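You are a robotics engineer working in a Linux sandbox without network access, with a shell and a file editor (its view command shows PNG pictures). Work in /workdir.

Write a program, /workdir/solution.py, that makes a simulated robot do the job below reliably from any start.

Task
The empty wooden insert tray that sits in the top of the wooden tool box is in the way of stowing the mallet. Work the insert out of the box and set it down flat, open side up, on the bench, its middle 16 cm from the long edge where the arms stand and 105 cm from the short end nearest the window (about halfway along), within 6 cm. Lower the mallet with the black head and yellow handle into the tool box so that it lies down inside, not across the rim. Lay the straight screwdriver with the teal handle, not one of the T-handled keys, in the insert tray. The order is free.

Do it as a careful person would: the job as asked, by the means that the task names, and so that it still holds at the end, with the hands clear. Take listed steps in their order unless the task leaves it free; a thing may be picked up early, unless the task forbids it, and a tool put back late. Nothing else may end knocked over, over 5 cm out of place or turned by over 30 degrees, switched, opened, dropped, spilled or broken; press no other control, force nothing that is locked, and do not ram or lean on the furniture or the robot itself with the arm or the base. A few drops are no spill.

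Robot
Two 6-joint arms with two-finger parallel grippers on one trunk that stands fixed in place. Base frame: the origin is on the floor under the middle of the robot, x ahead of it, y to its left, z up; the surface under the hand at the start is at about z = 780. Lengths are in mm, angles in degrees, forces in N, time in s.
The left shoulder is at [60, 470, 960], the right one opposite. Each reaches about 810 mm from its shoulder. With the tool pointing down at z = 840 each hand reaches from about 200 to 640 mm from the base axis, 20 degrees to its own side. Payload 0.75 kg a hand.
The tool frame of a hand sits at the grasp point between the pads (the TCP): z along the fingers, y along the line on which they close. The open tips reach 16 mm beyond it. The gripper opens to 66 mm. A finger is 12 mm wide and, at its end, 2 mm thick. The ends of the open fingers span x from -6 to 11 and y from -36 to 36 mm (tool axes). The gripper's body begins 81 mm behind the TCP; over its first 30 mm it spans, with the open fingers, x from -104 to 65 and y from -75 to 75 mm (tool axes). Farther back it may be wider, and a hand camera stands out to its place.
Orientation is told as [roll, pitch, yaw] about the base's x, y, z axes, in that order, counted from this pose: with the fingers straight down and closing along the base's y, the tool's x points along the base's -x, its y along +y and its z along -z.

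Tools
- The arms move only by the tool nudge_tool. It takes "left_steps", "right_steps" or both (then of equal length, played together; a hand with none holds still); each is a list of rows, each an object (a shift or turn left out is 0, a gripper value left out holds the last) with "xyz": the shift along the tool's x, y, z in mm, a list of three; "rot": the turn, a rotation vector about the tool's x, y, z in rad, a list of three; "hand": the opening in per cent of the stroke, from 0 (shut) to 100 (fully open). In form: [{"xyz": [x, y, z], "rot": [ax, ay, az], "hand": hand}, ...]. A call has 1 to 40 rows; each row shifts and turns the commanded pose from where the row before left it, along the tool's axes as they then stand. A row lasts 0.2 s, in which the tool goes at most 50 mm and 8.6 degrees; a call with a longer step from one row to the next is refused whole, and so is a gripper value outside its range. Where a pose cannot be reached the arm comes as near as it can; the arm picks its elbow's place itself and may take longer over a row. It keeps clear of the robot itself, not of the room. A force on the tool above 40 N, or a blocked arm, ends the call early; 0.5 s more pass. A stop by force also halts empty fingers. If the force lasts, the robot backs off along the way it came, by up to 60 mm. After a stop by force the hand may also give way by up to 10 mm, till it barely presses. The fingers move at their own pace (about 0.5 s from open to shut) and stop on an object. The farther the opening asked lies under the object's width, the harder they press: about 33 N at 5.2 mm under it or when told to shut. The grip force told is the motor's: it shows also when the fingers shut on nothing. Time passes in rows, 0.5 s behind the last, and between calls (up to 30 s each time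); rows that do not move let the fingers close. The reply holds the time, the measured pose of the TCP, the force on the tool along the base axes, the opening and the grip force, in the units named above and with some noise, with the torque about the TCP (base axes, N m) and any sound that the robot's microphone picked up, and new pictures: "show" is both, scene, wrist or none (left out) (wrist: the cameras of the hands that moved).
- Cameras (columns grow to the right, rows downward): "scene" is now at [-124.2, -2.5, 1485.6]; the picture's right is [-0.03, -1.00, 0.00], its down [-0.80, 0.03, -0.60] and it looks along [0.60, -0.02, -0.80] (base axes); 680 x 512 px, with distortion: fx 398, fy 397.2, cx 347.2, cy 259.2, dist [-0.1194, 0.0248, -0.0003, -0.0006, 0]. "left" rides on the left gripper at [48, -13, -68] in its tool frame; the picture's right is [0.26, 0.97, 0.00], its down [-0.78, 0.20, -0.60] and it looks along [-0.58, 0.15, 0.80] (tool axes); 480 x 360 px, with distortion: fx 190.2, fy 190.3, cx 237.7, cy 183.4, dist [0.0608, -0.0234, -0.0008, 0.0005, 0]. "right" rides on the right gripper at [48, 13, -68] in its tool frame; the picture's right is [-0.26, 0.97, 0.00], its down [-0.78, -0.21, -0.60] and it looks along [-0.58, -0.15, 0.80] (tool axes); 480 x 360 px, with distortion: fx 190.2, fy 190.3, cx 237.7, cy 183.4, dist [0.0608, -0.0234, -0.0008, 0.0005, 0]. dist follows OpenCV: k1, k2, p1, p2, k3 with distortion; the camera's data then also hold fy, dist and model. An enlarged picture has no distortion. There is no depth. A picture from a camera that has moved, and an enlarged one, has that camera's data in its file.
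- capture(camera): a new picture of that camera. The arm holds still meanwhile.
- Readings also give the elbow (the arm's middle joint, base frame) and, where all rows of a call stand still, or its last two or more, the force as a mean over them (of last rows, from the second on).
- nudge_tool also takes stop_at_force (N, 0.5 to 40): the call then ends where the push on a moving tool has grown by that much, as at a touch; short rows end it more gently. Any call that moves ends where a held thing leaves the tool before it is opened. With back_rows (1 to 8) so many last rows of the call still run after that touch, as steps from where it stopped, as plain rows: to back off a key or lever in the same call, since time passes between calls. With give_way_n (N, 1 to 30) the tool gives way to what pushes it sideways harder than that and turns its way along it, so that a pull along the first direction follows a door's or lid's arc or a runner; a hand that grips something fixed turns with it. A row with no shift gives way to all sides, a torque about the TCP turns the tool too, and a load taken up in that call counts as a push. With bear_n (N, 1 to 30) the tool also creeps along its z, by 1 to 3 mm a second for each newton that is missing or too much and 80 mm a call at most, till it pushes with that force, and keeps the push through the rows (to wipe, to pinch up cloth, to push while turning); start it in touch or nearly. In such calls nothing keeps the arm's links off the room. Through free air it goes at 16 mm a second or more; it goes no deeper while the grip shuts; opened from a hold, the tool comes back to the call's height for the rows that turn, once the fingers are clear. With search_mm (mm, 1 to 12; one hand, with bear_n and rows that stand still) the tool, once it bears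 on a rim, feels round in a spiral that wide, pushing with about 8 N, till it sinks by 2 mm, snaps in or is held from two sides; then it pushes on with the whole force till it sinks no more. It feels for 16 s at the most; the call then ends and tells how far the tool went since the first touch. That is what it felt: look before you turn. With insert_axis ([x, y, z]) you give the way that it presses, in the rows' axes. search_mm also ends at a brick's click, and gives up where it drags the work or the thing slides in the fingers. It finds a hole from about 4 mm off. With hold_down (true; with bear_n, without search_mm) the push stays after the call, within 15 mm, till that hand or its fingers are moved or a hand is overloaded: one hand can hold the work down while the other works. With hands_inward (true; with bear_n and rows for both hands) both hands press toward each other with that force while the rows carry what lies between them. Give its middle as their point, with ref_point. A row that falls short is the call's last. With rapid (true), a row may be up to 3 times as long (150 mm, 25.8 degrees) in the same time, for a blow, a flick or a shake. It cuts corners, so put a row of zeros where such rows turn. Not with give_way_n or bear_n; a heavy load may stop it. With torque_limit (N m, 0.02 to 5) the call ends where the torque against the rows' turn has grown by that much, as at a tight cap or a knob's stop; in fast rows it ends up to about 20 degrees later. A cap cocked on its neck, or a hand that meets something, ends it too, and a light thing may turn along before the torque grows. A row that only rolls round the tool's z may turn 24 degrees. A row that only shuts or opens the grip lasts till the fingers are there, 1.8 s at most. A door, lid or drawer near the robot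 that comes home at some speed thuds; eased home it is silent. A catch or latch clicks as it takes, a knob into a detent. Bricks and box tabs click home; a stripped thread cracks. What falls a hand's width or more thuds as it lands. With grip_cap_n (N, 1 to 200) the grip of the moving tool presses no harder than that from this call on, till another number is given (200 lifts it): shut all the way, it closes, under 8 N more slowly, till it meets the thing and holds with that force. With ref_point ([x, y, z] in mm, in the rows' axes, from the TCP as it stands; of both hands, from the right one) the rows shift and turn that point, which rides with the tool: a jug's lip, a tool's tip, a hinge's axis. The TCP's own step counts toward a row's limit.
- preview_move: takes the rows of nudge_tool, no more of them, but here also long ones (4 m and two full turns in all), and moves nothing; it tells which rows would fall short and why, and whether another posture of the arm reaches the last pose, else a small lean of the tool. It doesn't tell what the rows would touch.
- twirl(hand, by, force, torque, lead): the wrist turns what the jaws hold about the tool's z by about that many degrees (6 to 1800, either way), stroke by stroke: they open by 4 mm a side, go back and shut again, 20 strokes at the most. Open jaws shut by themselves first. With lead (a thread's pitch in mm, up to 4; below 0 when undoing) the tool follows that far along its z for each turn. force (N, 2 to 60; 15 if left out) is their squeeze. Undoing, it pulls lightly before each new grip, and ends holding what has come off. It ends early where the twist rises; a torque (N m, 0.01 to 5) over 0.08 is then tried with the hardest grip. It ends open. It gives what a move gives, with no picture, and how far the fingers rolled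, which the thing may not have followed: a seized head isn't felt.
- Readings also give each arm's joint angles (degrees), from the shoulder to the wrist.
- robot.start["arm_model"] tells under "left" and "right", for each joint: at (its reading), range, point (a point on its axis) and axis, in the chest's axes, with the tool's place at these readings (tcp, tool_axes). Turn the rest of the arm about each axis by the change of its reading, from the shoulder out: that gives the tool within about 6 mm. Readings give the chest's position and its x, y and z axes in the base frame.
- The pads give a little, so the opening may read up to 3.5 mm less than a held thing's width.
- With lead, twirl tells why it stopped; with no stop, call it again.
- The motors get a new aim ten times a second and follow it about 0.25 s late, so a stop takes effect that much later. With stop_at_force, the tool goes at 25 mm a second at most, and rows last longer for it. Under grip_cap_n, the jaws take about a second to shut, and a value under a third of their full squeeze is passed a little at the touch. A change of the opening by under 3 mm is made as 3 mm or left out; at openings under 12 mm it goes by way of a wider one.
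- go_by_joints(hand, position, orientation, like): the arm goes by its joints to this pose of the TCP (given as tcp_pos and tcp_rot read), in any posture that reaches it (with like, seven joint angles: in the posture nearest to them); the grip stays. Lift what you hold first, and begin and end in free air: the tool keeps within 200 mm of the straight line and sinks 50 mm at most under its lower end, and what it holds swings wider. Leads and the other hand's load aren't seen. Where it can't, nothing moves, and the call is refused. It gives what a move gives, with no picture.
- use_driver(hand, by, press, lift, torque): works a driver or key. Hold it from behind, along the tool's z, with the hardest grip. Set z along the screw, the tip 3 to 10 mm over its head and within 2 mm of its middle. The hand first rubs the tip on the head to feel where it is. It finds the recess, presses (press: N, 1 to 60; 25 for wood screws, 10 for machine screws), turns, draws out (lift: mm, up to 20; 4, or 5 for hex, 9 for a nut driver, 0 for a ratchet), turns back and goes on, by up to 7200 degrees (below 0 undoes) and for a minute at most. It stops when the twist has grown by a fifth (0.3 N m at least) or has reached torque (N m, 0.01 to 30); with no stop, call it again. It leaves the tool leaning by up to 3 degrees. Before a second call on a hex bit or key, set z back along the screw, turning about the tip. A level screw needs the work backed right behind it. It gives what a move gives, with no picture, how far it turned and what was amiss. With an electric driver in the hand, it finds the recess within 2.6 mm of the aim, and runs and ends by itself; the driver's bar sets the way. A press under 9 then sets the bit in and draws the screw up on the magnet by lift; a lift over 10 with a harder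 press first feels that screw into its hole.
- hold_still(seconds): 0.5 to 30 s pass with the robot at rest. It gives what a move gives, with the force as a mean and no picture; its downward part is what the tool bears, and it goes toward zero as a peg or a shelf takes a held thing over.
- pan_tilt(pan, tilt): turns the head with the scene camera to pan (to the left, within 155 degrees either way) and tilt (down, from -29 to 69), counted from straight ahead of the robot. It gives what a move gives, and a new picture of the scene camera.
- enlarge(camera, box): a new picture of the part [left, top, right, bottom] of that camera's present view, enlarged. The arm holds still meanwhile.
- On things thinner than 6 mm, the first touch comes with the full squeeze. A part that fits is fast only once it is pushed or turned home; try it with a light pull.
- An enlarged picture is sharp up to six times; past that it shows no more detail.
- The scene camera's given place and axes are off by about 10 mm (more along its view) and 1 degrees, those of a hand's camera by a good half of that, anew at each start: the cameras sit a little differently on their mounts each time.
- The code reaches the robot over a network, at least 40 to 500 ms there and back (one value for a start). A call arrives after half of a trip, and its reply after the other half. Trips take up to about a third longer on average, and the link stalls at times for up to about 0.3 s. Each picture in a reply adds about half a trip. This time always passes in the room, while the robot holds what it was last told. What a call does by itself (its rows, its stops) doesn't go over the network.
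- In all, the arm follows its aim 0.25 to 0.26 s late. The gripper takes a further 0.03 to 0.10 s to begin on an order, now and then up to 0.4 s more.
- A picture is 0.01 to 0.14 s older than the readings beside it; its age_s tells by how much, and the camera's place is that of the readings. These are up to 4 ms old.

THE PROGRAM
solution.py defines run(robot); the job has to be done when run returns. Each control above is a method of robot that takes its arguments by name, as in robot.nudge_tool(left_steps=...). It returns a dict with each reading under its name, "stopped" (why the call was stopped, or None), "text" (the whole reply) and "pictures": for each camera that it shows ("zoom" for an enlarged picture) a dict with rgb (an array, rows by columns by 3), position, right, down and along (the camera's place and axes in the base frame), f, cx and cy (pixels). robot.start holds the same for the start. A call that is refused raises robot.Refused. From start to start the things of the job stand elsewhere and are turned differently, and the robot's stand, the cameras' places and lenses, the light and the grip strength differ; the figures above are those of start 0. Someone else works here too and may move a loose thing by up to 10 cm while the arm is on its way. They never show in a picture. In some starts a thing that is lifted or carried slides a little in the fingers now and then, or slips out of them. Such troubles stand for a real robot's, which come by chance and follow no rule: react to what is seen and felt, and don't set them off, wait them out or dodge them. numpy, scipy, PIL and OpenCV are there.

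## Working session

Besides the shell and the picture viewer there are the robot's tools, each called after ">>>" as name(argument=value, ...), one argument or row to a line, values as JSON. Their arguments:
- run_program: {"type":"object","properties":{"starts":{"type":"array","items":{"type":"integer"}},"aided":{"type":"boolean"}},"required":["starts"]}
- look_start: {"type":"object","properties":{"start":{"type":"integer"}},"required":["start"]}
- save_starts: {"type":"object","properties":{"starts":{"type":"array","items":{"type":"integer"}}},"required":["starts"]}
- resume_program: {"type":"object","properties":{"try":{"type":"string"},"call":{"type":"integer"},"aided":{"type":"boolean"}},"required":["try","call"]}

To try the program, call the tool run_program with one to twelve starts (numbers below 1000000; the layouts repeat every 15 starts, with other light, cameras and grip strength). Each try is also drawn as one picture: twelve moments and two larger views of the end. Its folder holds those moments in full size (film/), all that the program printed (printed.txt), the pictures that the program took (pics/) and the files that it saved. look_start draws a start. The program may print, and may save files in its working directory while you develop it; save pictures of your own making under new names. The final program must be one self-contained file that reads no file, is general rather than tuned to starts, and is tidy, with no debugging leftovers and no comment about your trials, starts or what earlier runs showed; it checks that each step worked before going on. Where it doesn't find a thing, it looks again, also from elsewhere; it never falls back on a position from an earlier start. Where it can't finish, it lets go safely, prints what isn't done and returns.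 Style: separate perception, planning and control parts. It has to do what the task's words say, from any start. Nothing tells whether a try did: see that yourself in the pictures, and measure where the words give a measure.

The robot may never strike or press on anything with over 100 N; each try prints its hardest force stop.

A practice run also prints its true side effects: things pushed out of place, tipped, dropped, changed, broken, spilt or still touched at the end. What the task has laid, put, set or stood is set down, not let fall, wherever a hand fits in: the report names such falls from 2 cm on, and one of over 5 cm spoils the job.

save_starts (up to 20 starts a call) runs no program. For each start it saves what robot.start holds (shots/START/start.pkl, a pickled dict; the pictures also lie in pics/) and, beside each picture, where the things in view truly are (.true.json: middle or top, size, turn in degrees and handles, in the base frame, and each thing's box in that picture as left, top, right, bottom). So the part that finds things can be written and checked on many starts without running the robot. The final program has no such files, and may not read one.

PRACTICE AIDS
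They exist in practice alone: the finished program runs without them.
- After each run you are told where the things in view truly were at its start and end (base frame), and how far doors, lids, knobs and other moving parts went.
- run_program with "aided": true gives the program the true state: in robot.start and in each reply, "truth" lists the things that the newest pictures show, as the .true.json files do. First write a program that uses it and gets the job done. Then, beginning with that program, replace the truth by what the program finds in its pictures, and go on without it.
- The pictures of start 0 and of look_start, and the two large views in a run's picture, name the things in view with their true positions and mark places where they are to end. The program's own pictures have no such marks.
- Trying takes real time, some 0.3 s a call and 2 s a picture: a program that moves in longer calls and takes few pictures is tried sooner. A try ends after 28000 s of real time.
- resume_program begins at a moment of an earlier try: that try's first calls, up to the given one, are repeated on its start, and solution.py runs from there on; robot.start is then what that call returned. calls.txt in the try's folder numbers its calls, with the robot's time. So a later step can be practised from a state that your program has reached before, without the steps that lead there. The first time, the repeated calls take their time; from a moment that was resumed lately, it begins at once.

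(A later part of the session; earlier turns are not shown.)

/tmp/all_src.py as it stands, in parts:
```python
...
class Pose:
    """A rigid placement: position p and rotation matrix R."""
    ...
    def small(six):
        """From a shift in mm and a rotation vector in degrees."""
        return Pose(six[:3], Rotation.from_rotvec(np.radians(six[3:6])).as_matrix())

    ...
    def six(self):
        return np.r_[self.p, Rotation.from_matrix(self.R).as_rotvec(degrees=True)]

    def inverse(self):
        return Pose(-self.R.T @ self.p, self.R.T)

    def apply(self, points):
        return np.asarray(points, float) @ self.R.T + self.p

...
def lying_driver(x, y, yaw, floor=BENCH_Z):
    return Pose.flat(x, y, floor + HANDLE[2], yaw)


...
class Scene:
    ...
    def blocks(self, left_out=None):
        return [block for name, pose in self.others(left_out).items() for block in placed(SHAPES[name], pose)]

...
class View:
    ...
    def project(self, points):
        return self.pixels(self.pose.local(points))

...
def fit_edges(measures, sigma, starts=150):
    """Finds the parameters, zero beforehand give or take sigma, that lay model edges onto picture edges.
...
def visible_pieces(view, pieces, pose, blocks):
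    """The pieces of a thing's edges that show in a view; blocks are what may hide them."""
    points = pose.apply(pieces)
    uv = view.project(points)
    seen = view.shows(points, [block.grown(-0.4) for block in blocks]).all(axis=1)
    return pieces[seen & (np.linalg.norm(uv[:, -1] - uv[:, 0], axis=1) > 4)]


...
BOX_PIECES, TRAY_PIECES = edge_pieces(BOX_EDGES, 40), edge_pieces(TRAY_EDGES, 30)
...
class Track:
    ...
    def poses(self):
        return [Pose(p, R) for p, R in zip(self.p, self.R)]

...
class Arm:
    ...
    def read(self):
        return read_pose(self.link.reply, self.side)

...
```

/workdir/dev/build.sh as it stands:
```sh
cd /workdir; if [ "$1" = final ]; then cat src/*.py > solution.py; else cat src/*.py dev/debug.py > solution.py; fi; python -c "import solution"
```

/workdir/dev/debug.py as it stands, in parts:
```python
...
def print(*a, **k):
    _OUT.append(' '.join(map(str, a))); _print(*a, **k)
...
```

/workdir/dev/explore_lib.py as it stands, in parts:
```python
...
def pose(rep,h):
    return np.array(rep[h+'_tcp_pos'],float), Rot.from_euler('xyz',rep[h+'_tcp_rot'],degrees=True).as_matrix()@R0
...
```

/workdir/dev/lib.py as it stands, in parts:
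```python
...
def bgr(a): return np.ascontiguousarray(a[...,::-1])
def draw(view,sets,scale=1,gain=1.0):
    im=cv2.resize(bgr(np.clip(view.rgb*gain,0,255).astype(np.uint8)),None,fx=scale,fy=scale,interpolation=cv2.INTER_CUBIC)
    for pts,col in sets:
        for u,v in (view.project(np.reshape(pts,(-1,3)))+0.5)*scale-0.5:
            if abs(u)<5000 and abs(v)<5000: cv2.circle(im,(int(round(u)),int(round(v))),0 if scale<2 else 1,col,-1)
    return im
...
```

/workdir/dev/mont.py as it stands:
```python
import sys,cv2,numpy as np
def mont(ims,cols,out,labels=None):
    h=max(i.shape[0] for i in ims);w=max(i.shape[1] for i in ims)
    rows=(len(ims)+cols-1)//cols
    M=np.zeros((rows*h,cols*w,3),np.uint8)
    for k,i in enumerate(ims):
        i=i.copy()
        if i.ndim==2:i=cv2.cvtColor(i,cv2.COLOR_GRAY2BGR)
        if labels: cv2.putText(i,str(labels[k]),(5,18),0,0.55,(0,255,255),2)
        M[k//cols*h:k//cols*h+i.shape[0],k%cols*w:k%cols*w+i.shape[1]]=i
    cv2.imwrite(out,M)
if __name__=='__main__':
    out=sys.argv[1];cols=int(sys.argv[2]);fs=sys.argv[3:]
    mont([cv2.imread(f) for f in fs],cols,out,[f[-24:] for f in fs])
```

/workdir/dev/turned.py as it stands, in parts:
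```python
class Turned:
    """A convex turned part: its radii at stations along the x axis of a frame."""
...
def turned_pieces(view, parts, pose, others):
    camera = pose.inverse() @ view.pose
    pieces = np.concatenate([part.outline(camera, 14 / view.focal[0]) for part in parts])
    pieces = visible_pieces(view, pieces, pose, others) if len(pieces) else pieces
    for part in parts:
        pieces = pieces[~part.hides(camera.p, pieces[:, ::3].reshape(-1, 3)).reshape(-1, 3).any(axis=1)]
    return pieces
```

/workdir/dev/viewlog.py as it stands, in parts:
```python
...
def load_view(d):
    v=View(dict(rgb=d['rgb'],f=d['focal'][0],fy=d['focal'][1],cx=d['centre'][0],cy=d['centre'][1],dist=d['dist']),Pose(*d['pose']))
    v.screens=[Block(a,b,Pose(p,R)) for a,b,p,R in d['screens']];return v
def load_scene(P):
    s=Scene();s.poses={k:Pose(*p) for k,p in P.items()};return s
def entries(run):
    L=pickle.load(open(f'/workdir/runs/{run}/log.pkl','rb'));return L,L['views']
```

```bash
cd /workdir && sh dev/build.sh && ls runs && cat runs/015_start48/dbg.txt | tail -40 && cat dev/lib.py dev/viewlog.py dev/sv.py
```

```text
002_start0
003_start0
004_start0
004_start4
005_start0
007_start1
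007_start2
007_start3
007_start5
007_start7
007_start8
008_start1
009_start1
010_start1
010_start2
010_start3
011_start1
012_start1
013_start1
014_start1
014_start5
015_start45
015_start47
015_start48
015_start49
015_start50
015_start53
016_start48
[58] move1 l [343.3 418.4 865.6] x-178 t2>128 off [ 6.4 -0.7 1.7] 1.0 lead [4.4 1.6 5.3] F [ -0. -1. -10.] w 26.7
[59] hand l True [2.3 3.5 1.9] [-0.8 -1. 2.7]
[59] locate tray True [340.4 325.5 780. ] 0.9 ERR [2.4 2.5 0. ] -0.1 truetilt 0
[60] move1 l [ 300.1 520.1 1150.1] x180 t0>-180 off [ 0.1 3.1 -0.6] 0.8 lead [ 2. -0.7 1.5] F [ -8. -2. -10.] w 26.7
[61] locate tray True [340.4 323.1 780. ] 0.3 ERR [2.4 0.1 0. ] -0.7 truetilt 0
[61] locate mallet True [ 436.1 -299.1 809. ] 3.0 ERRmid [ 5.2 8.7 -6.8] 0.0 truetilt 0
[64] locate screwdriver True [812.7 103.4 789. ] -170.3 ERR [ 234. -146.1 0. ] -164.3 truetilt 0
[64] pick r mallet_picks 0.53 [ 515.6 -295. 802.8] x-177 t8>3
[66] move1 r [ 526. -294.4 877.1] x-177 t8>3 off [-0.5 2.1 -1.5] 1.1 lead [ 1.9 1.9 -3.8] F [-20. -9. -2.] w 65.7
[67] hand r False [-5.1 -3.4 -1.2] [-2.4 7.9 1.9]
[67] locate mallet True [ 403.5 -325.8 809. ] 7.5 ERRmid [-28.3 -7.7 -6.8] 4.5 truetilt 0
[67] pick r mallet_picks 0.23 [ 460.8 -318.2 804. ] x-172 t3>8
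[68] move2 r [ 464.7 -317.7 878.9] x-172 t3>8 off [-3.3 0.4 -3.1] 1.4 lead [ 0.4 -0.7 7. ] F [18. 7. -3.] w 65.7
[69] hand r False [-5.1 -3.4 -1.2] [-2.4 7.9 1.9]
[69] locate mallet True [ 416. -319.4 809. ] 8.0 ERRmid [-16. -0.2 -6.8] 5.0 truetilt 0
[72] move1 r [ 475.1 -311.1 839.9] x-172 t3>8 off [ 0.6 -0.5 -1.2] 0.2 lead [-4.1 -2.5 -9. ] F [5. 0. 6.] w 61.8
[74] feel 0.4 r [ 473.2 -311.3 804. ] x-172 t3>8 off [-0.3 0.2 0.4] 0.1 lead [-3.9 -2.9 -8.3] F [4. 1. 5.] w 61.8
[75] jaws 0 -> 20.4
[77] move1 r [ 473.2 -311.3 844. ] x-172 t3>8 off [ 0.7 -0.4 1.2] 0.1 lead [ 4. -0. 17.3] F [ 16. 8. -12.] w 20.4
[78] hand r False [-5.1 -3.4 -1.2] [-2.4 7.9 1.9]
[78] held mallet [17.4 -2.1 8.8 1.2 13.3 4.6] tilt 16.2 ERRmid [ -5.2 14. -29.9] 9.0 truetilt 1
[79] move4 r [ 346. -99.6 1010.8] x-94 t13>-97 off [ 3.2 -4.4 4.6] 1.5 lead [-1.8 2.3 -5.2] F [1. 2. 3.] w 20.4
[80] hand r False [-5.1 -3.4 -1.2] [-2.4 7.9 1.9]
[80] held mallet [ 1.4 11.1 6.8 -2.8 -19. -4.2] tilt 18.4 ERRmid [-17.9 1.2 9.1] 3.6 truetilt 21
[81] move1 r [ 343.8 -112.9 990.5] x-90 t6>77 off [1. 2. 1.5] 0.7 lead [-0.1 3.5 0.3] F [-14. -17. -11.] w 20.4
[82] hand r False [-5.1 -3.4 -1.2] [-2.4 7.9 1.9]
[82] held mallet [-1.7 2.3 8.2 -2.4 4.9 -1.3] tilt 5.0 ERRmid [-10.7 1.9 8.6] 0.9 truetilt 3
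[85] move1 r [ 344.1 -108.5 985.2] x-89 t4>15 off [-0.1 0.1 -1.7] 0.4 lead [-1. 0.5 20.8] F [ 3. 3. -14.] w 20.4
[89] feel 0.2 r [ 344.1 -109.7 835.1] x-89 t5>42 off [0.7 1.3 0.1] 0.6 lead [ 0.1 2. -0.7] F [-10. -13. -4.] w 20.4
[90] move1 r [ 344.1 -109.7 835.1] x-89 t5>42 off [-0.8 0.6 -0.8] 0.3 lead [0.8 1.3 0. ] F [-14. -15. -4.] w 20.4
[92] STOP row 6 (right hand): changed l
[94] feel 23.4 r [ 344.1 -110. 790.1] x-89 t5>47 off [-0.8 1.3 23.3] 0.9 lead [ -3. -4.7 -21.6] F [-0. -1. 21.] w 20.4
[96] move1 r [ 344.1 -108.5 985.2] x-89 t4>15 off [ 1.2 2.1 -3.8] 0.9 lead [ 0.3 -0.3 8.2] F [-1. -1. -8.] w 45.3
[97] hand r False [-5.1 -3.4 -1.2] [-2.4 7.9 1.9]
[97] locate mallet False [ 335.2 -149.5 819. ] 90.3 ERRmid [-20.5 2.8 -13.8] 5.3 truetilt 3
[98] move1 r [ 300.1 -519.9 1150.1] x180 t0>-180 off [-4. -2.4 -0.7] 1.3 lead [ 5.4 -0.3 -1.7] F [ -9. 2. -12.] w 45.3
[99] locate tray True [340.4 323.2 780. ] 0.4 ERR [2.4 0.2 0. ] -0.6 truetilt 0
[99] locate mallet False [ 335. -149.6 819. ] 90.2 ERRmid [-20.6 2.7 -13.8] 5.2 truetilt 3
[102] locate screwdriver True [813.6 97.1 789. ] 179.7 ERR [ 234.9 -152.3 0. ] -174.3 truetilt 0
Not done: the screwdriver does not lie in the tray.
import glob,pickle,sys,json
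sys.path.insert(0,'/workdir/dev')
from mont import mont
_src=''.join(open(f).read() for f in sorted(glob.glob('/workdir/src/*.py')))
open('/tmp/all_src.py','w').write(_src)
exec(compile(_src,'/tmp/all_src.py','exec'))
np.set_printoptions(precision=1,suppress=True,linewidth=200)
def bgr(a): return np.ascontiguousarray(a[...,::-1])
def draw(view,sets,scale=1,gain=1.0):
    im=cv2.resize(bgr(np.clip(view.rgb*gain,0,255).astype(np.uint8)),None,fx=scale,fy=scale,interpolation=cv2.INTER_CUBIC)
    for pts,col in sets:
        for u,v in (view.project(np.reshape(pts,(-1,3)))+0.5)*scale-0.5:
            if abs(u)<5000 and abs(v)<5000: cv2.circle(im,(int(round(u)),int(round(v))),0 if scale<2 else 1,col,-1)
    return im
def truth_of(things,T=None):
    T={} if T is None else T
    for t in things:
        if 'centre' in t or t['name']=='stone workbench':T[t['name']]=t
    return T
def shot_truth(i):
    T={}
    for c in ['scene','left','right']: truth_of(json.load(open(f'/workdir/shots/{i}/pics/000_{c}.true.json'))['things'],T)
    return T
def true_scene(T):
    s=Scene();b=T['wooden tool box'];t=T['tool tray']
    s.poses['box']=Pose.flat(*b['centre'][:2],780,b['yaw']+90)@Pose((-7,0,0));s.poses['tray']=Pose.flat(*t['centre'][:2],t['centre'][2]-14,t['yaw']+90)
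    if 'rubber mallet' in T:
        m=T['rubber mallet'];c=np.array(m['centre'])+direction(m['yaw'])*130.5;s.poses['mallet']=lying_mallet(c[0],c[1],m['yaw']+180,m['foot_top_z'][0])
    if 'teal screwdriver' in T:
        m=T['teal screwdriver'];c=np.array(m['centre'])-direction(m['yaw'])*42.5;s.poses['screwdriver']=lying_driver(c[0],c[1],m['yaw'],m['foot_top_z'][0])
    w=T['stone workbench']['top'];s.bench=Pose.flat(w[0]-610,w[1]-1060,780,0)
    return s
def desc(tool):
    z=tool.R[:,2];return f"{tool.p} xyaw {heading(tool.R[:,0]):.0f} tilt {np.degrees(np.arccos(-z[2])):.0f} to {heading(-z):.0f}"
def observer(start,scene=None): return Observer({h:ArmModel(start,h) for h in SIDES},scene or Scene())
def raw_view(rep,start,c): return observer(start).view(rep,c)
def true_view(rep,start,c,s):
    v=raw_view(rep,start,c);org=read_pose(rep,c) if c!='scene' else v.pose;rel=org.inverse()@v.pose
    pieces=np.concatenate([s.poses['box'].apply(BOX_PIECES),s.poses['tray'].apply(TRAY_PIECES)])
    vis=visible_pieces(v,pieces,Pose(),placed(BOX_BLOCKS,s.poses['box'])+placed(TRAY_BLOCKS,s.poses['tray']))
    if len(vis)<15: return None
    x,sc,cov=fit_edges([(v,lambda x:(org@Pose.small(x)@rel).local(vis))],[8,8,8,3,3,3] if c!='scene' else [10,10,20,1,1,1],400)
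    v.pose=org@Pose.small(x)@rel;v.x=x
    return v if sc>.55 else None
from lib import *
def load_view(d):
    v=View(dict(rgb=d['rgb'],f=d['focal'][0],fy=d['focal'][1],cx=d['centre'][0],cy=d['centre'][1],dist=d['dist']),Pose(*d['pose']))
    v.screens=[Block(a,b,Pose(p,R)) for a,b,p,R in d['screens']];return v
def load_scene(P):
    s=Scene();s.poses={k:Pose(*p) for k,p in P.items()};return s
def entries(run):
    L=pickle.load(open(f'/workdir/runs/{run}/log.pkl','rb'));return L,L['views']
# usage: sv.py run call[:viewindex] ...   draws logged views with the estimate (red) and the truth (green)
from viewlog import *
def outline_pts(name,pose):
    if name in('box','tray'): return pose.apply(BOX_PIECES if name=='box' else TRAY_PIECES).reshape(-1,3)
    f=MALLET_FINDER if name=='mallet' else DRIVER_FINDER
    return pose.apply(np.concatenate([f.whole.centres]+([np.outer(np.linspace(35,120,9),(1,0,0))] if name!='mallet' else [])))
if __name__=='__main__':
    ims=[];run=None
    for a in sys.argv[1:]:
        if 'start' in a: run=a;L,V=entries(run);continue
        n,_,k=a.partition(':');e=[e for e in V if e[0]==int(n) and e[2]!='box'] or [e for e in V if e[0]==int(n)]
        e=e[-1];v=load_view(e[3][int(k or -1)]);s=load_scene(e[4]);sets=[]
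        if e[2] in s.poses: sets.append((outline_pts(e[2],s.poses[e[2]]),(0,0,255)))
        im=draw(v,sets,1);im=cv2.resize(im,(480,360));cv2.putText(im,f'{run[4:]} {a} {e[1]} {e[2]}',(4,14),0,.45,(255,0,255),1);ims.append(im)
    while len(ims)%3: ims.append(ims[0]*0)
    cv2.imwrite('view/a.png',np.vstack([np.hstack(ims[i:i+3]) for i in range(0,len(ims),3)]))
```

```bash
cd /workdir && grep -n "screwdriver" runs/015_start48/dbg.txt | head; python - <<'E'
import sys; sys.path.insert(0,'dev')
from viewlog import *
L,V=entries('015_start48')
for e in V:
    if e[2]=='screwdriver': print(e[0],e[1],len(e[3]),[v['rgb'].shape for v in e[3]], e[6]['screwdriver'])
e=[e for e in V if e[2]=='screwdriver'][0]
ims=[cv2.resize(bgr(v['rgb']),(680,512)) for v in e[3]]
while len(ims)<4: ims.append(ims[0]*0)
cv2.imwrite('view/a.png',np.vstack([np.hstack(ims[:2]),np.hstack(ims[2:4])]))
E
```

```text
12:[16] locate screwdriver True [813.1 102.3 789. ] -166.1 ERR [ 234.3 -147.1 0. ] -160.1 truetilt 0 (3s)
26:[36] locate screwdriver True [813.2 98.1 789. ] -179.8 ERR [ 234.5 -151.3 0. ] -173.8 truetilt 0 (2s)
49:[64] locate screwdriver True [812.7 103.4 789. ] -170.3 ERR [ 234. -146.1 0. ] -164.3 truetilt 0
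81:[102] locate screwdriver True [813.6 97.1 789. ] 179.7 ERR [ 234.9 -152.3 0. ] -174.3 truetilt 0
82:Not done: the screwdriver does not lie in the tray.
16 locate 4 [(512, 680, 3), (513, 680, 3), (513, 680, 3), (513, 680, 3)] (array([578.7, 249.4, 789. ]), -6.0, 0)
36 locate 4 [(512, 680, 3), (513, 680, 3), (513, 680, 3), (513, 680, 3)] (array([578.7, 249.4, 789. ]), -6.0, 0)
64 locate 4 [(512, 680, 3), (513, 680, 3), (513, 680, 3), (513, 680, 3)] (array([578.7, 249.4, 789. ]), -6.0, 0)
102 locate 4 [(512, 680, 3), (513, 680, 3), (513, 680, 3), (513, 680, 3)] (array([578.7, 249.4, 789. ]), -6.0, 0)
```

View /workdir/view/a.png

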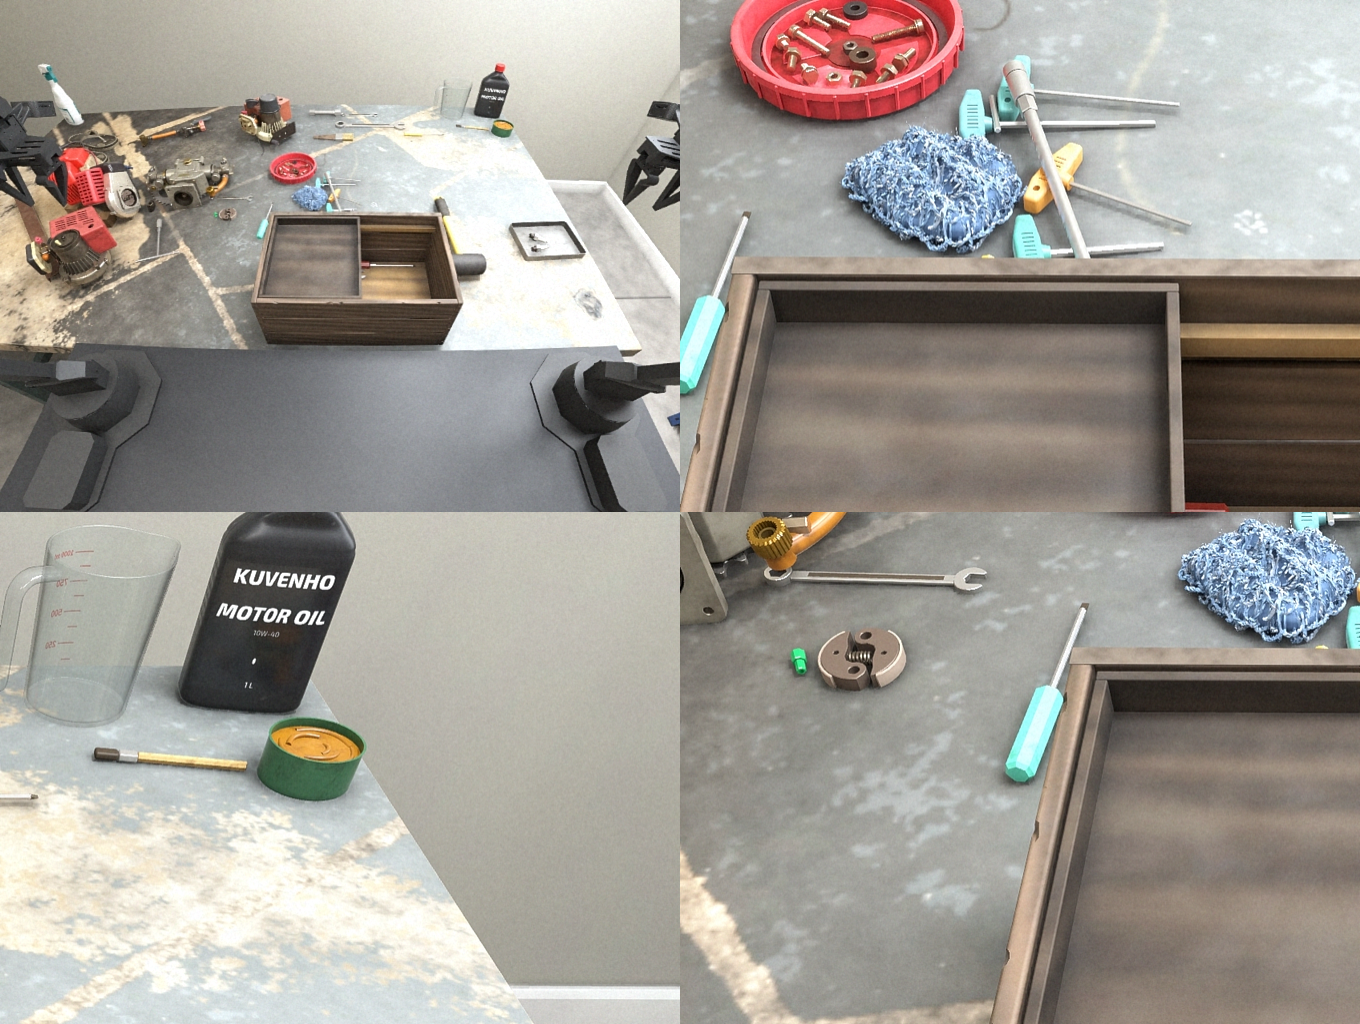

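```bash
cd /workdir && grep -n -A32 "mallet_picks" runs/015_start47/dbg.txt | cut -c1-190 | head -60; ls runs/015_start47
```

```text
62:[67] pick r mallet_picks 1.74 [ 651.8 -302. 803.1] x-2 t33>178
63:[67] pick r far_mallet_picks 0.47 [ 670.2 -305.9 810.5] x-14 t41>-127
64-[70] move2 r [ 640.1 -345.3 866.8] x-14 t41>-127 off [ 2.6 -0.6 -0.8] 0.5 lead [ 6.6 -3.4 11.6] F [-7. 1. -3.] w 65.7
65-[71] hand r False [4.4 2.1 0.1] [-0.2 -4.2 -0.8]
66-[71] locate mallet True [ 715.7 -307.1 809. ] 177.0 ERRmid [-12.4 0.6 -6.8] -1.0 truetilt 0
67-[74] move1 r [ 640.7 -325.9 837.5] x-15 t41>-128 off [2.4 0.8 1.6] 0.3 lead [ 4.6 -3. -0.9] F [-14. -2. 3.] w 45.6
68-[76] feel 0.3 r [ 655.4 -307.2 810.5] x-15 t41>-128 off [-1.6 0.7 0.1] 0.1 lead [ 5.6 -2.8 -1.8] F [-15. -2. 7.] w 45.6
69-[77] jaws 0 -> 21.4
70-[78] move1 r [ 655.4 -307.2 850.5] x-15 t41>-128 off [-0.6 -1. -7.9] 0.5 lead [ 9.2 -1.4 30.9] F [ 2. 1. -10.] w 27.4
71-[79] hand r False [4.4 2.1 0.1] [-0.2 -4.2 -0.8]
72-[79] held mallet [ -0.1 -1.3 -24.5 -0.3 -21.6 -1.6] tilt 19.2 ERRmid [-11.6 0.7 4.2] -2.7 truetilt 20
73-[80] STOP row 7 (right hand): the held thing left the tool; the commanded pose is now the measured one
74-Going on with the mallet: the right arm stopped: stopped in row 7 (right hand): the held thing left the tool; the commanded pose is now the measured one.
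75-[82] move1 r [ 564.9 -323.6 1008. ] x-5 t44>-122 off [ 1.5 -0.5 -4. ] 0.4 lead [-0.2 0.6 16. ] F [ 0. 1. -7.] w 45.3
76-Trying again: the mallet has slipped out.
77-[83] move1 r [ 300.1 -520. 1149.9] x180 t0>-180 off [-3.1 3.8 3. ] 0.9 lead [-1. -2.8 0.1] F [11. -0. 10.] w 45.3
78-[84] locate tray True [407.4 371.1 780. ] 2.7 ERR [ 3.4 -3.9 0. ] -0.3 truetilt 0
79-[84] locate mallet True [ 631.8 -322.6 809. ] -177.2 ERRmid [ 1.6 1.1 -6.8] 0.8 truetilt 0
80-[85] locate screwdriver True [688.7 300. 789. ] 169.0 ERR [ 1.1 -7.1 0. ] 1.0 truetilt 0
81:[85] pick r mallet_picks 0.49 [ 574. -325.4 804. ] x3 t3>-177
82-[87] move2 r [ 570.1 -325.6 878.9] x3 t3>-177 off [ 2.5 -2.2 -0.3] 0.8 lead [ 0.8 0.4 -4.2] F [-16. -4. 0.] w 66.0
83-[88] hand r False [4.4 2.1 0.1] [-0.2 -4.2 -0.8]
84-[88] locate mallet False [ 631.8 -322.6 809. ] -177.2 ERRmid [ 1.6 1.1 -6.8] 0.8 truetilt 0
85-Trying again: the mallet is not where it was.
86-[89] move2 r [ 300.1 -520. 1149.9] x180 t0>-180 off [-1. 1. -0.8] 1.0 lead [-1.9 -0.9 4.2] F [ 1. 1. -8.] w 66.0
87-[90] locate tray True [407.4 371.1 780. ] 2.7 ERR [ 3.4 -3.9 0. ] -0.3 truetilt 0
88-[90] locate mallet True [ 632. -322.7 809. ] -177.3 ERRmid [ 1.8 1.1 -6.8] 0.7 truetilt 0
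89-[91] locate screwdriver True [688.7 300. 789. ] 169.1 ERR [ 1.1 -7.2 0. ] 1.1 truetilt 0
90:[91] pick r mallet_picks 0.48 [ 574.2 -325.5 804. ] x3 t3>-177
91-[93] move2 r [ 570.3 -325.7 878.9] x3 t3>-177 off [-1.1 -1.2 -0.3] 1.3 lead [ 2.5 0.6 -5. ] F [-16. -4. 0.] w 66.0
92-[94] hand r False [4.4 2.1 0.1] [-0.2 -4.2 -0.8]
93-[94] locate mallet False [ 632. -322.7 809. ] -177.3 ERRmid [ 1.8 1.1 -6.8] 0.7 truetilt 0
94-Trying again: the mallet is not where it was.
95-[95] move2 r [ 300.1 -520. 1149.9] x180 t0>-180 off [-1.3 0.6 -1.6] 1.0 lead [-1.1 -0.4 5.1] F [ 0. 0. -9.] w 66.0
96-[96] locate tray True [407.4 371.2 780. ] 2.7 ERR [ 3.4 -3.8 0. ] -0.3 truetilt 0
97-[96] locate mallet True [ 631.7 -322.6 809. ] -177.2 ERRmid [ 1.6 1.1 -6.8] 0.8 truetilt 0
98-[97] locate screwdriver True [688.7 300. 789. ] 169.1 ERR [ 1.1 -7.1 0. ] 1.1 truetilt 0
99:[97] pick r mallet_picks 0.49 [ 574. -325.4 804. ] x3 t3>-177
100-[99] move2 r [ 570.1 -325.6 878.9] x3 t3>-177 off [-0.5 -0.2 -2.8] 1.1 lead [ 2.7 0.4 -2.3] F [-18. -5. -1.] w 66.0
101-[100] hand r False [4.4 2.1 0.1] [-0.2 -4.2 -0.8]
102-[100] locate mallet False [ 631.7 -322.6 809. ] -177.2 ERRmid [ 1.6 1.1 -6.8] 0.8 truetilt 0
103-Trying again: the mallet is not where it was.
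104-[101] move2 r [ 300.1 -520. 1149.9] x180 t0>-180 off [0.7 0.7 1.8] 1.0 lead [-2.3 -0.1 3.8] F [ 2. 0. -7.] w 66.0
105-[102] locate tray True [407.3 371.2 780. ] 2.7 ERR [ 3.3 -3.8 0. ] -0.3 truetilt 0
106-[102] locate mallet True [ 631.8 -322.6 809. ] -177.2 ERRmid [ 1.6 1.1 -6.8] 0.8 truetilt 0
107-[103] locate screwdriver True [688.7 300. 789. ] 169.1 ERR [ 1.2 -7.2 0. ] 1.1 truetilt 0
108:[103] pick r mallet_picks 0.49 [ 574.1 -325.4 804. ] x3 t3>-177
109-[105] move2 r [ 570.1 -325.6 878.9] x3 t3>-177 off [ 0.7 -0.2 -2. ] 1.3 lead [ 0.8 0.3 -4.2] F [-16. -5. 1.] w 66.0
110-[106] hand r False [4.4 2.1 0.1] [-0.2 -4.2 -0.8]
111-[106] locate mallet False [ 631.8 -322.6 809. ] -177.2 ERRmid [ 1.6 1.1 -6.8] 0.8 truetilt 0
112-Trying again: the mallet is not where it was.
113-[107] move2 r [ 300.1 -520. 1149.9] x180 t0>-180 off [-0.6 -0.5 1.2] 1.3 lead [-2.2 0.3 3.6] F [ 3. 0. -6.] w 66.0
114-[108] locate tray True [407.4 371.2 780. ] 2.7 ERR [ 3.4 -3.8 0. ] -0.3 truetilt 0
115-[108] locate mallet True [ 631.8 -322.6 809. ] -177.2 ERRmid [ 1.6 1.1 -6.8] 0.8 truetilt 0
116-[109] locate screwdriver True [688.8 300. 789. ] 169.0 ERR [ 1.2 -7.2 0. ] 1.0 truetilt 0
117:[109] pick r mallet_picks 0.49 [ 574. -325.4 804. ] x3 t3>-177
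118-[111] move2 r [ 570.1 -325.6 878.9] x3 t3>-177 off [-2.7 -0.6 -1.1] 1.2 lead [ 3.7 0.8 -5.2] F [-15. -5. 1.] w 66.0
119-[112] hand r False [4.4 2.1 0.1] [-0.2 -4.2 -0.8]
120-[112] locate mallet False [ 631.8 -322.6 809. ] -177.2 ERRmid [ 1.6 1.1 -6.8] 0.8 truetilt 0
121-Trying again: the mallet is not where it was.
calls.txt
dbg.txt
film
film.png
log.pkl
pics
printed.txt
solution.py
```

```bash
cd /workdir && cat > dev/t26.py <<'E'
from viewlog import *
exec(open('dev/turned.py').read())
parts=[Turned([(-35,6.5),(-31,9),(31,9),(35,6.5)]),Turned([(35,2.3),(120,2.3)])]
ims=[]
for run in sorted(glob.glob('runs/01[45]_start*')):
    run=run[5:];L,V=entries(run);k=0
    for n,kind,name,vs,P,a,T in V:
        if name=='screwdriver' and kind=='locate' and len(vs)==1 and vs[0]['rgb'].shape[1]==480 and T[name] is not None:
            t=T[name];pose=lying_driver(t[0][0],t[0][1],t[1],t[0][2]-9);v=load_view(vs[0]);others=load_scene(P).blocks(name)
            if np.linalg.norm(v.pose.p-pose.p)>220 or k: continue
            p=pose;k+=1
            for sc in(1,.4,.2):
                around=p;pcs=turned_pieces(v,parts,p,others)
                x,score,cov=fit_edges([(v,lambda x:(v.pose.inverse()@around@Pose.small(x)).apply(pcs))],np.array([7,7,5,.1,2,2])*sc,200)
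                p=around@Pose.small(x)
            print(run,n,len(pcs),round(score,2),(pose.inverse()@p).six())
            c=((v.project(p.apply((20,0,0)))+.5)*3).astype(int)
            im=cv2.copyMakeBorder(draw(v,[(p.apply(pcs[:,::3]),(0,0,255))],3),300,300,300,300,0)
            ims.append(im[c[1]+50:c[1]+550,c[0]+150:c[0]+450])
cv2.imwrite('view/a.png',np.hstack(ims[:5]))
E
python dev/t26.py
```

```text
014_start1 134 25 0.82 [ 6.2  2.8 -5.   0.   0.3  0.6]
014_start5 39 28 0.75 [ 0.2  2.2 -5.9 -0.   1.5  0.2]
015_start45 145 22 0.9 [-4.3 -5.4  0.2  0.   0.5  0.1]
015_start47 119 24 0.82 [-5.2 11.2 -2.8  0.   0.4 -2.5]
015_start49 101 26 0.77 [-6.   1.1  0.2  0.   0.2 -0.1]
015_start50 117 27 0.76 [ 0.5 -1.2 -2.3 -0.   1.4  0. ]
015_start53 115 27 0.81 [-2.8 -4.7 -3.7 -0.   2.  -0.5]
```

View /workdir/view/a.png

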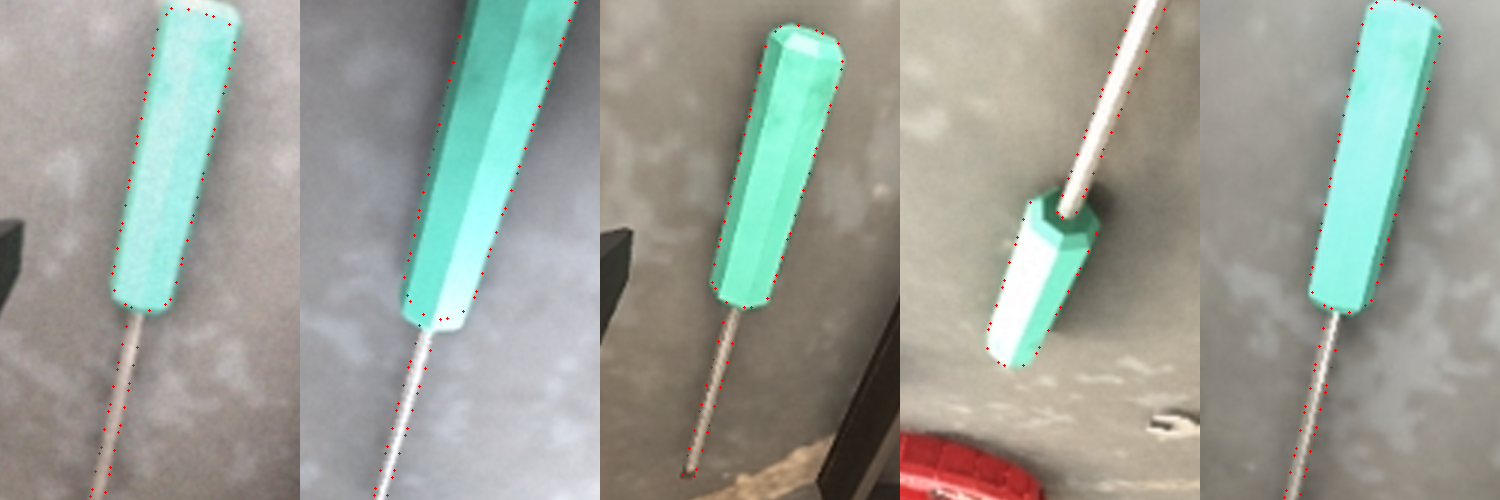

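```bash
cd /workdir && for r in 014_start1 015_start45 015_start47 015_start48 015_start49 015_start50 015_start53; do echo $r; grep " hand r" runs/$r/dbg.txt | awk '{printf "%s %s ", $1, substr($4,1,1); if ($4=="True") {for(i=5;i<=NF;i++) printf "%s ", $i}}' | cut -c1-420; echo; done
cat > dev/t27.py <<'E'
from viewlog import *
ims=[]
for run in ['015_start48','015_start47','015_start45','015_start50','015_start49','015_start53']:
    L,V=entries(run);k=0
    for n,kind,name,vs,P,a,T in V:
        if name=='mallet' and kind=='locate' and len(vs)==1 and vs[0]['rgb'].shape[1]==480 and not k:
            v=load_view(vs[0]);s=load_scene(P);k=1
            pcs=np.concatenate([visible_pieces(v,s.poses[nm].apply(p),Pose(),s.blocks()) for nm,p in(('box',BOX_PIECES),('tray',TRAY_PIECES))])
            print(run,n,len(pcs))
            ims.append(draw(v,[(pcs,(0,0,255))],1))
cv2.imwrite('view/a.png',np.vstack([np.hstack(ims[:3]),np.hstack(ims[3:6])]))
E
python dev/t27.py
```

```text
014_start1

015_start45
[11] T [5.6 0.6 2.8] [-2.4 1. 0.1] [11] T [-2.2 0.3 2.8] [-2.4 1.1 0.2] [19] T [-2.6 -3.3 -3.1] [-1.2 2.1 1.8] [65] F [73] F [76] T [-5.2 -3.3 -5.4] [1.6 2.4 2. ] [78] F [81] F [82] F [85] F [102] F [105] F [116] F [120] F [123] F [137] F 

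015_start47
[11] T [19.1 -6.4 0.3] [ 1.4 -2.3 1.4] [11] T [2. 0.4 0.2] [ 1.2 -2.3 1.3] [17] T [4.4 2.1 0.1] [-0.2 -4.2 -0.8] [71] F [79] F [88] F [94] F [100] F [106] F [112] F 

015_start48
[11] T [-6. 8.9 2.9] [-3.1 4.5 -0.5] [11] T [-3.4 2.1 3.3] [-3.3 4.6 -0.5] [19] T [-5.1 -3.4 -1.2] [-2.4 7.9 1.9] [67] F [69] F [78] F [80] F [82] F [97] F 

015_start49
[11] T [ 3.1 -18.4 3.3] [ 2.4 1.4 -2.7] [11] T [ 0.7 -2.4 3. ] [ 2.4 1.4 -2.9] [18] T [ 2.4 -7.5 -0.2] [ 2.2 0.7 -3.1] [61] F [69] F [71] T [-0.7 -7.3 -0.1] [-0.5 0.3 -2.6] [72] F [86] T [-1.8 -7.7 -0.1] [ 1.8 -1. -2.7] 

015_start50
[11] T [-7.1 0.6 1.3] [ 1.4 -1.9 -1.7] [11] T [-1.3 1.4 1.2] [ 1.4 -1.9 -1.8] [19] T [-1.6 0.6 2. ] [ 0.6 -2. -3.3] [64] F [66] F [83] F [85] F [87] F [89] F [92] F [109] T [ 0.2 0.5 -1.7] [ 0.5 0.4 -3.3] 

015_start53
[11] F [11] F [22] F [68] F [76] F [84] F [92] F [100] F [108] F 

015_start48 67 1
015_start47 71 8
015_start45 65 0
015_start50 64 0
015_start49 61 0
015_start53 68 0grep: runs/014_start1/dbg.txt: No such file or directory
```

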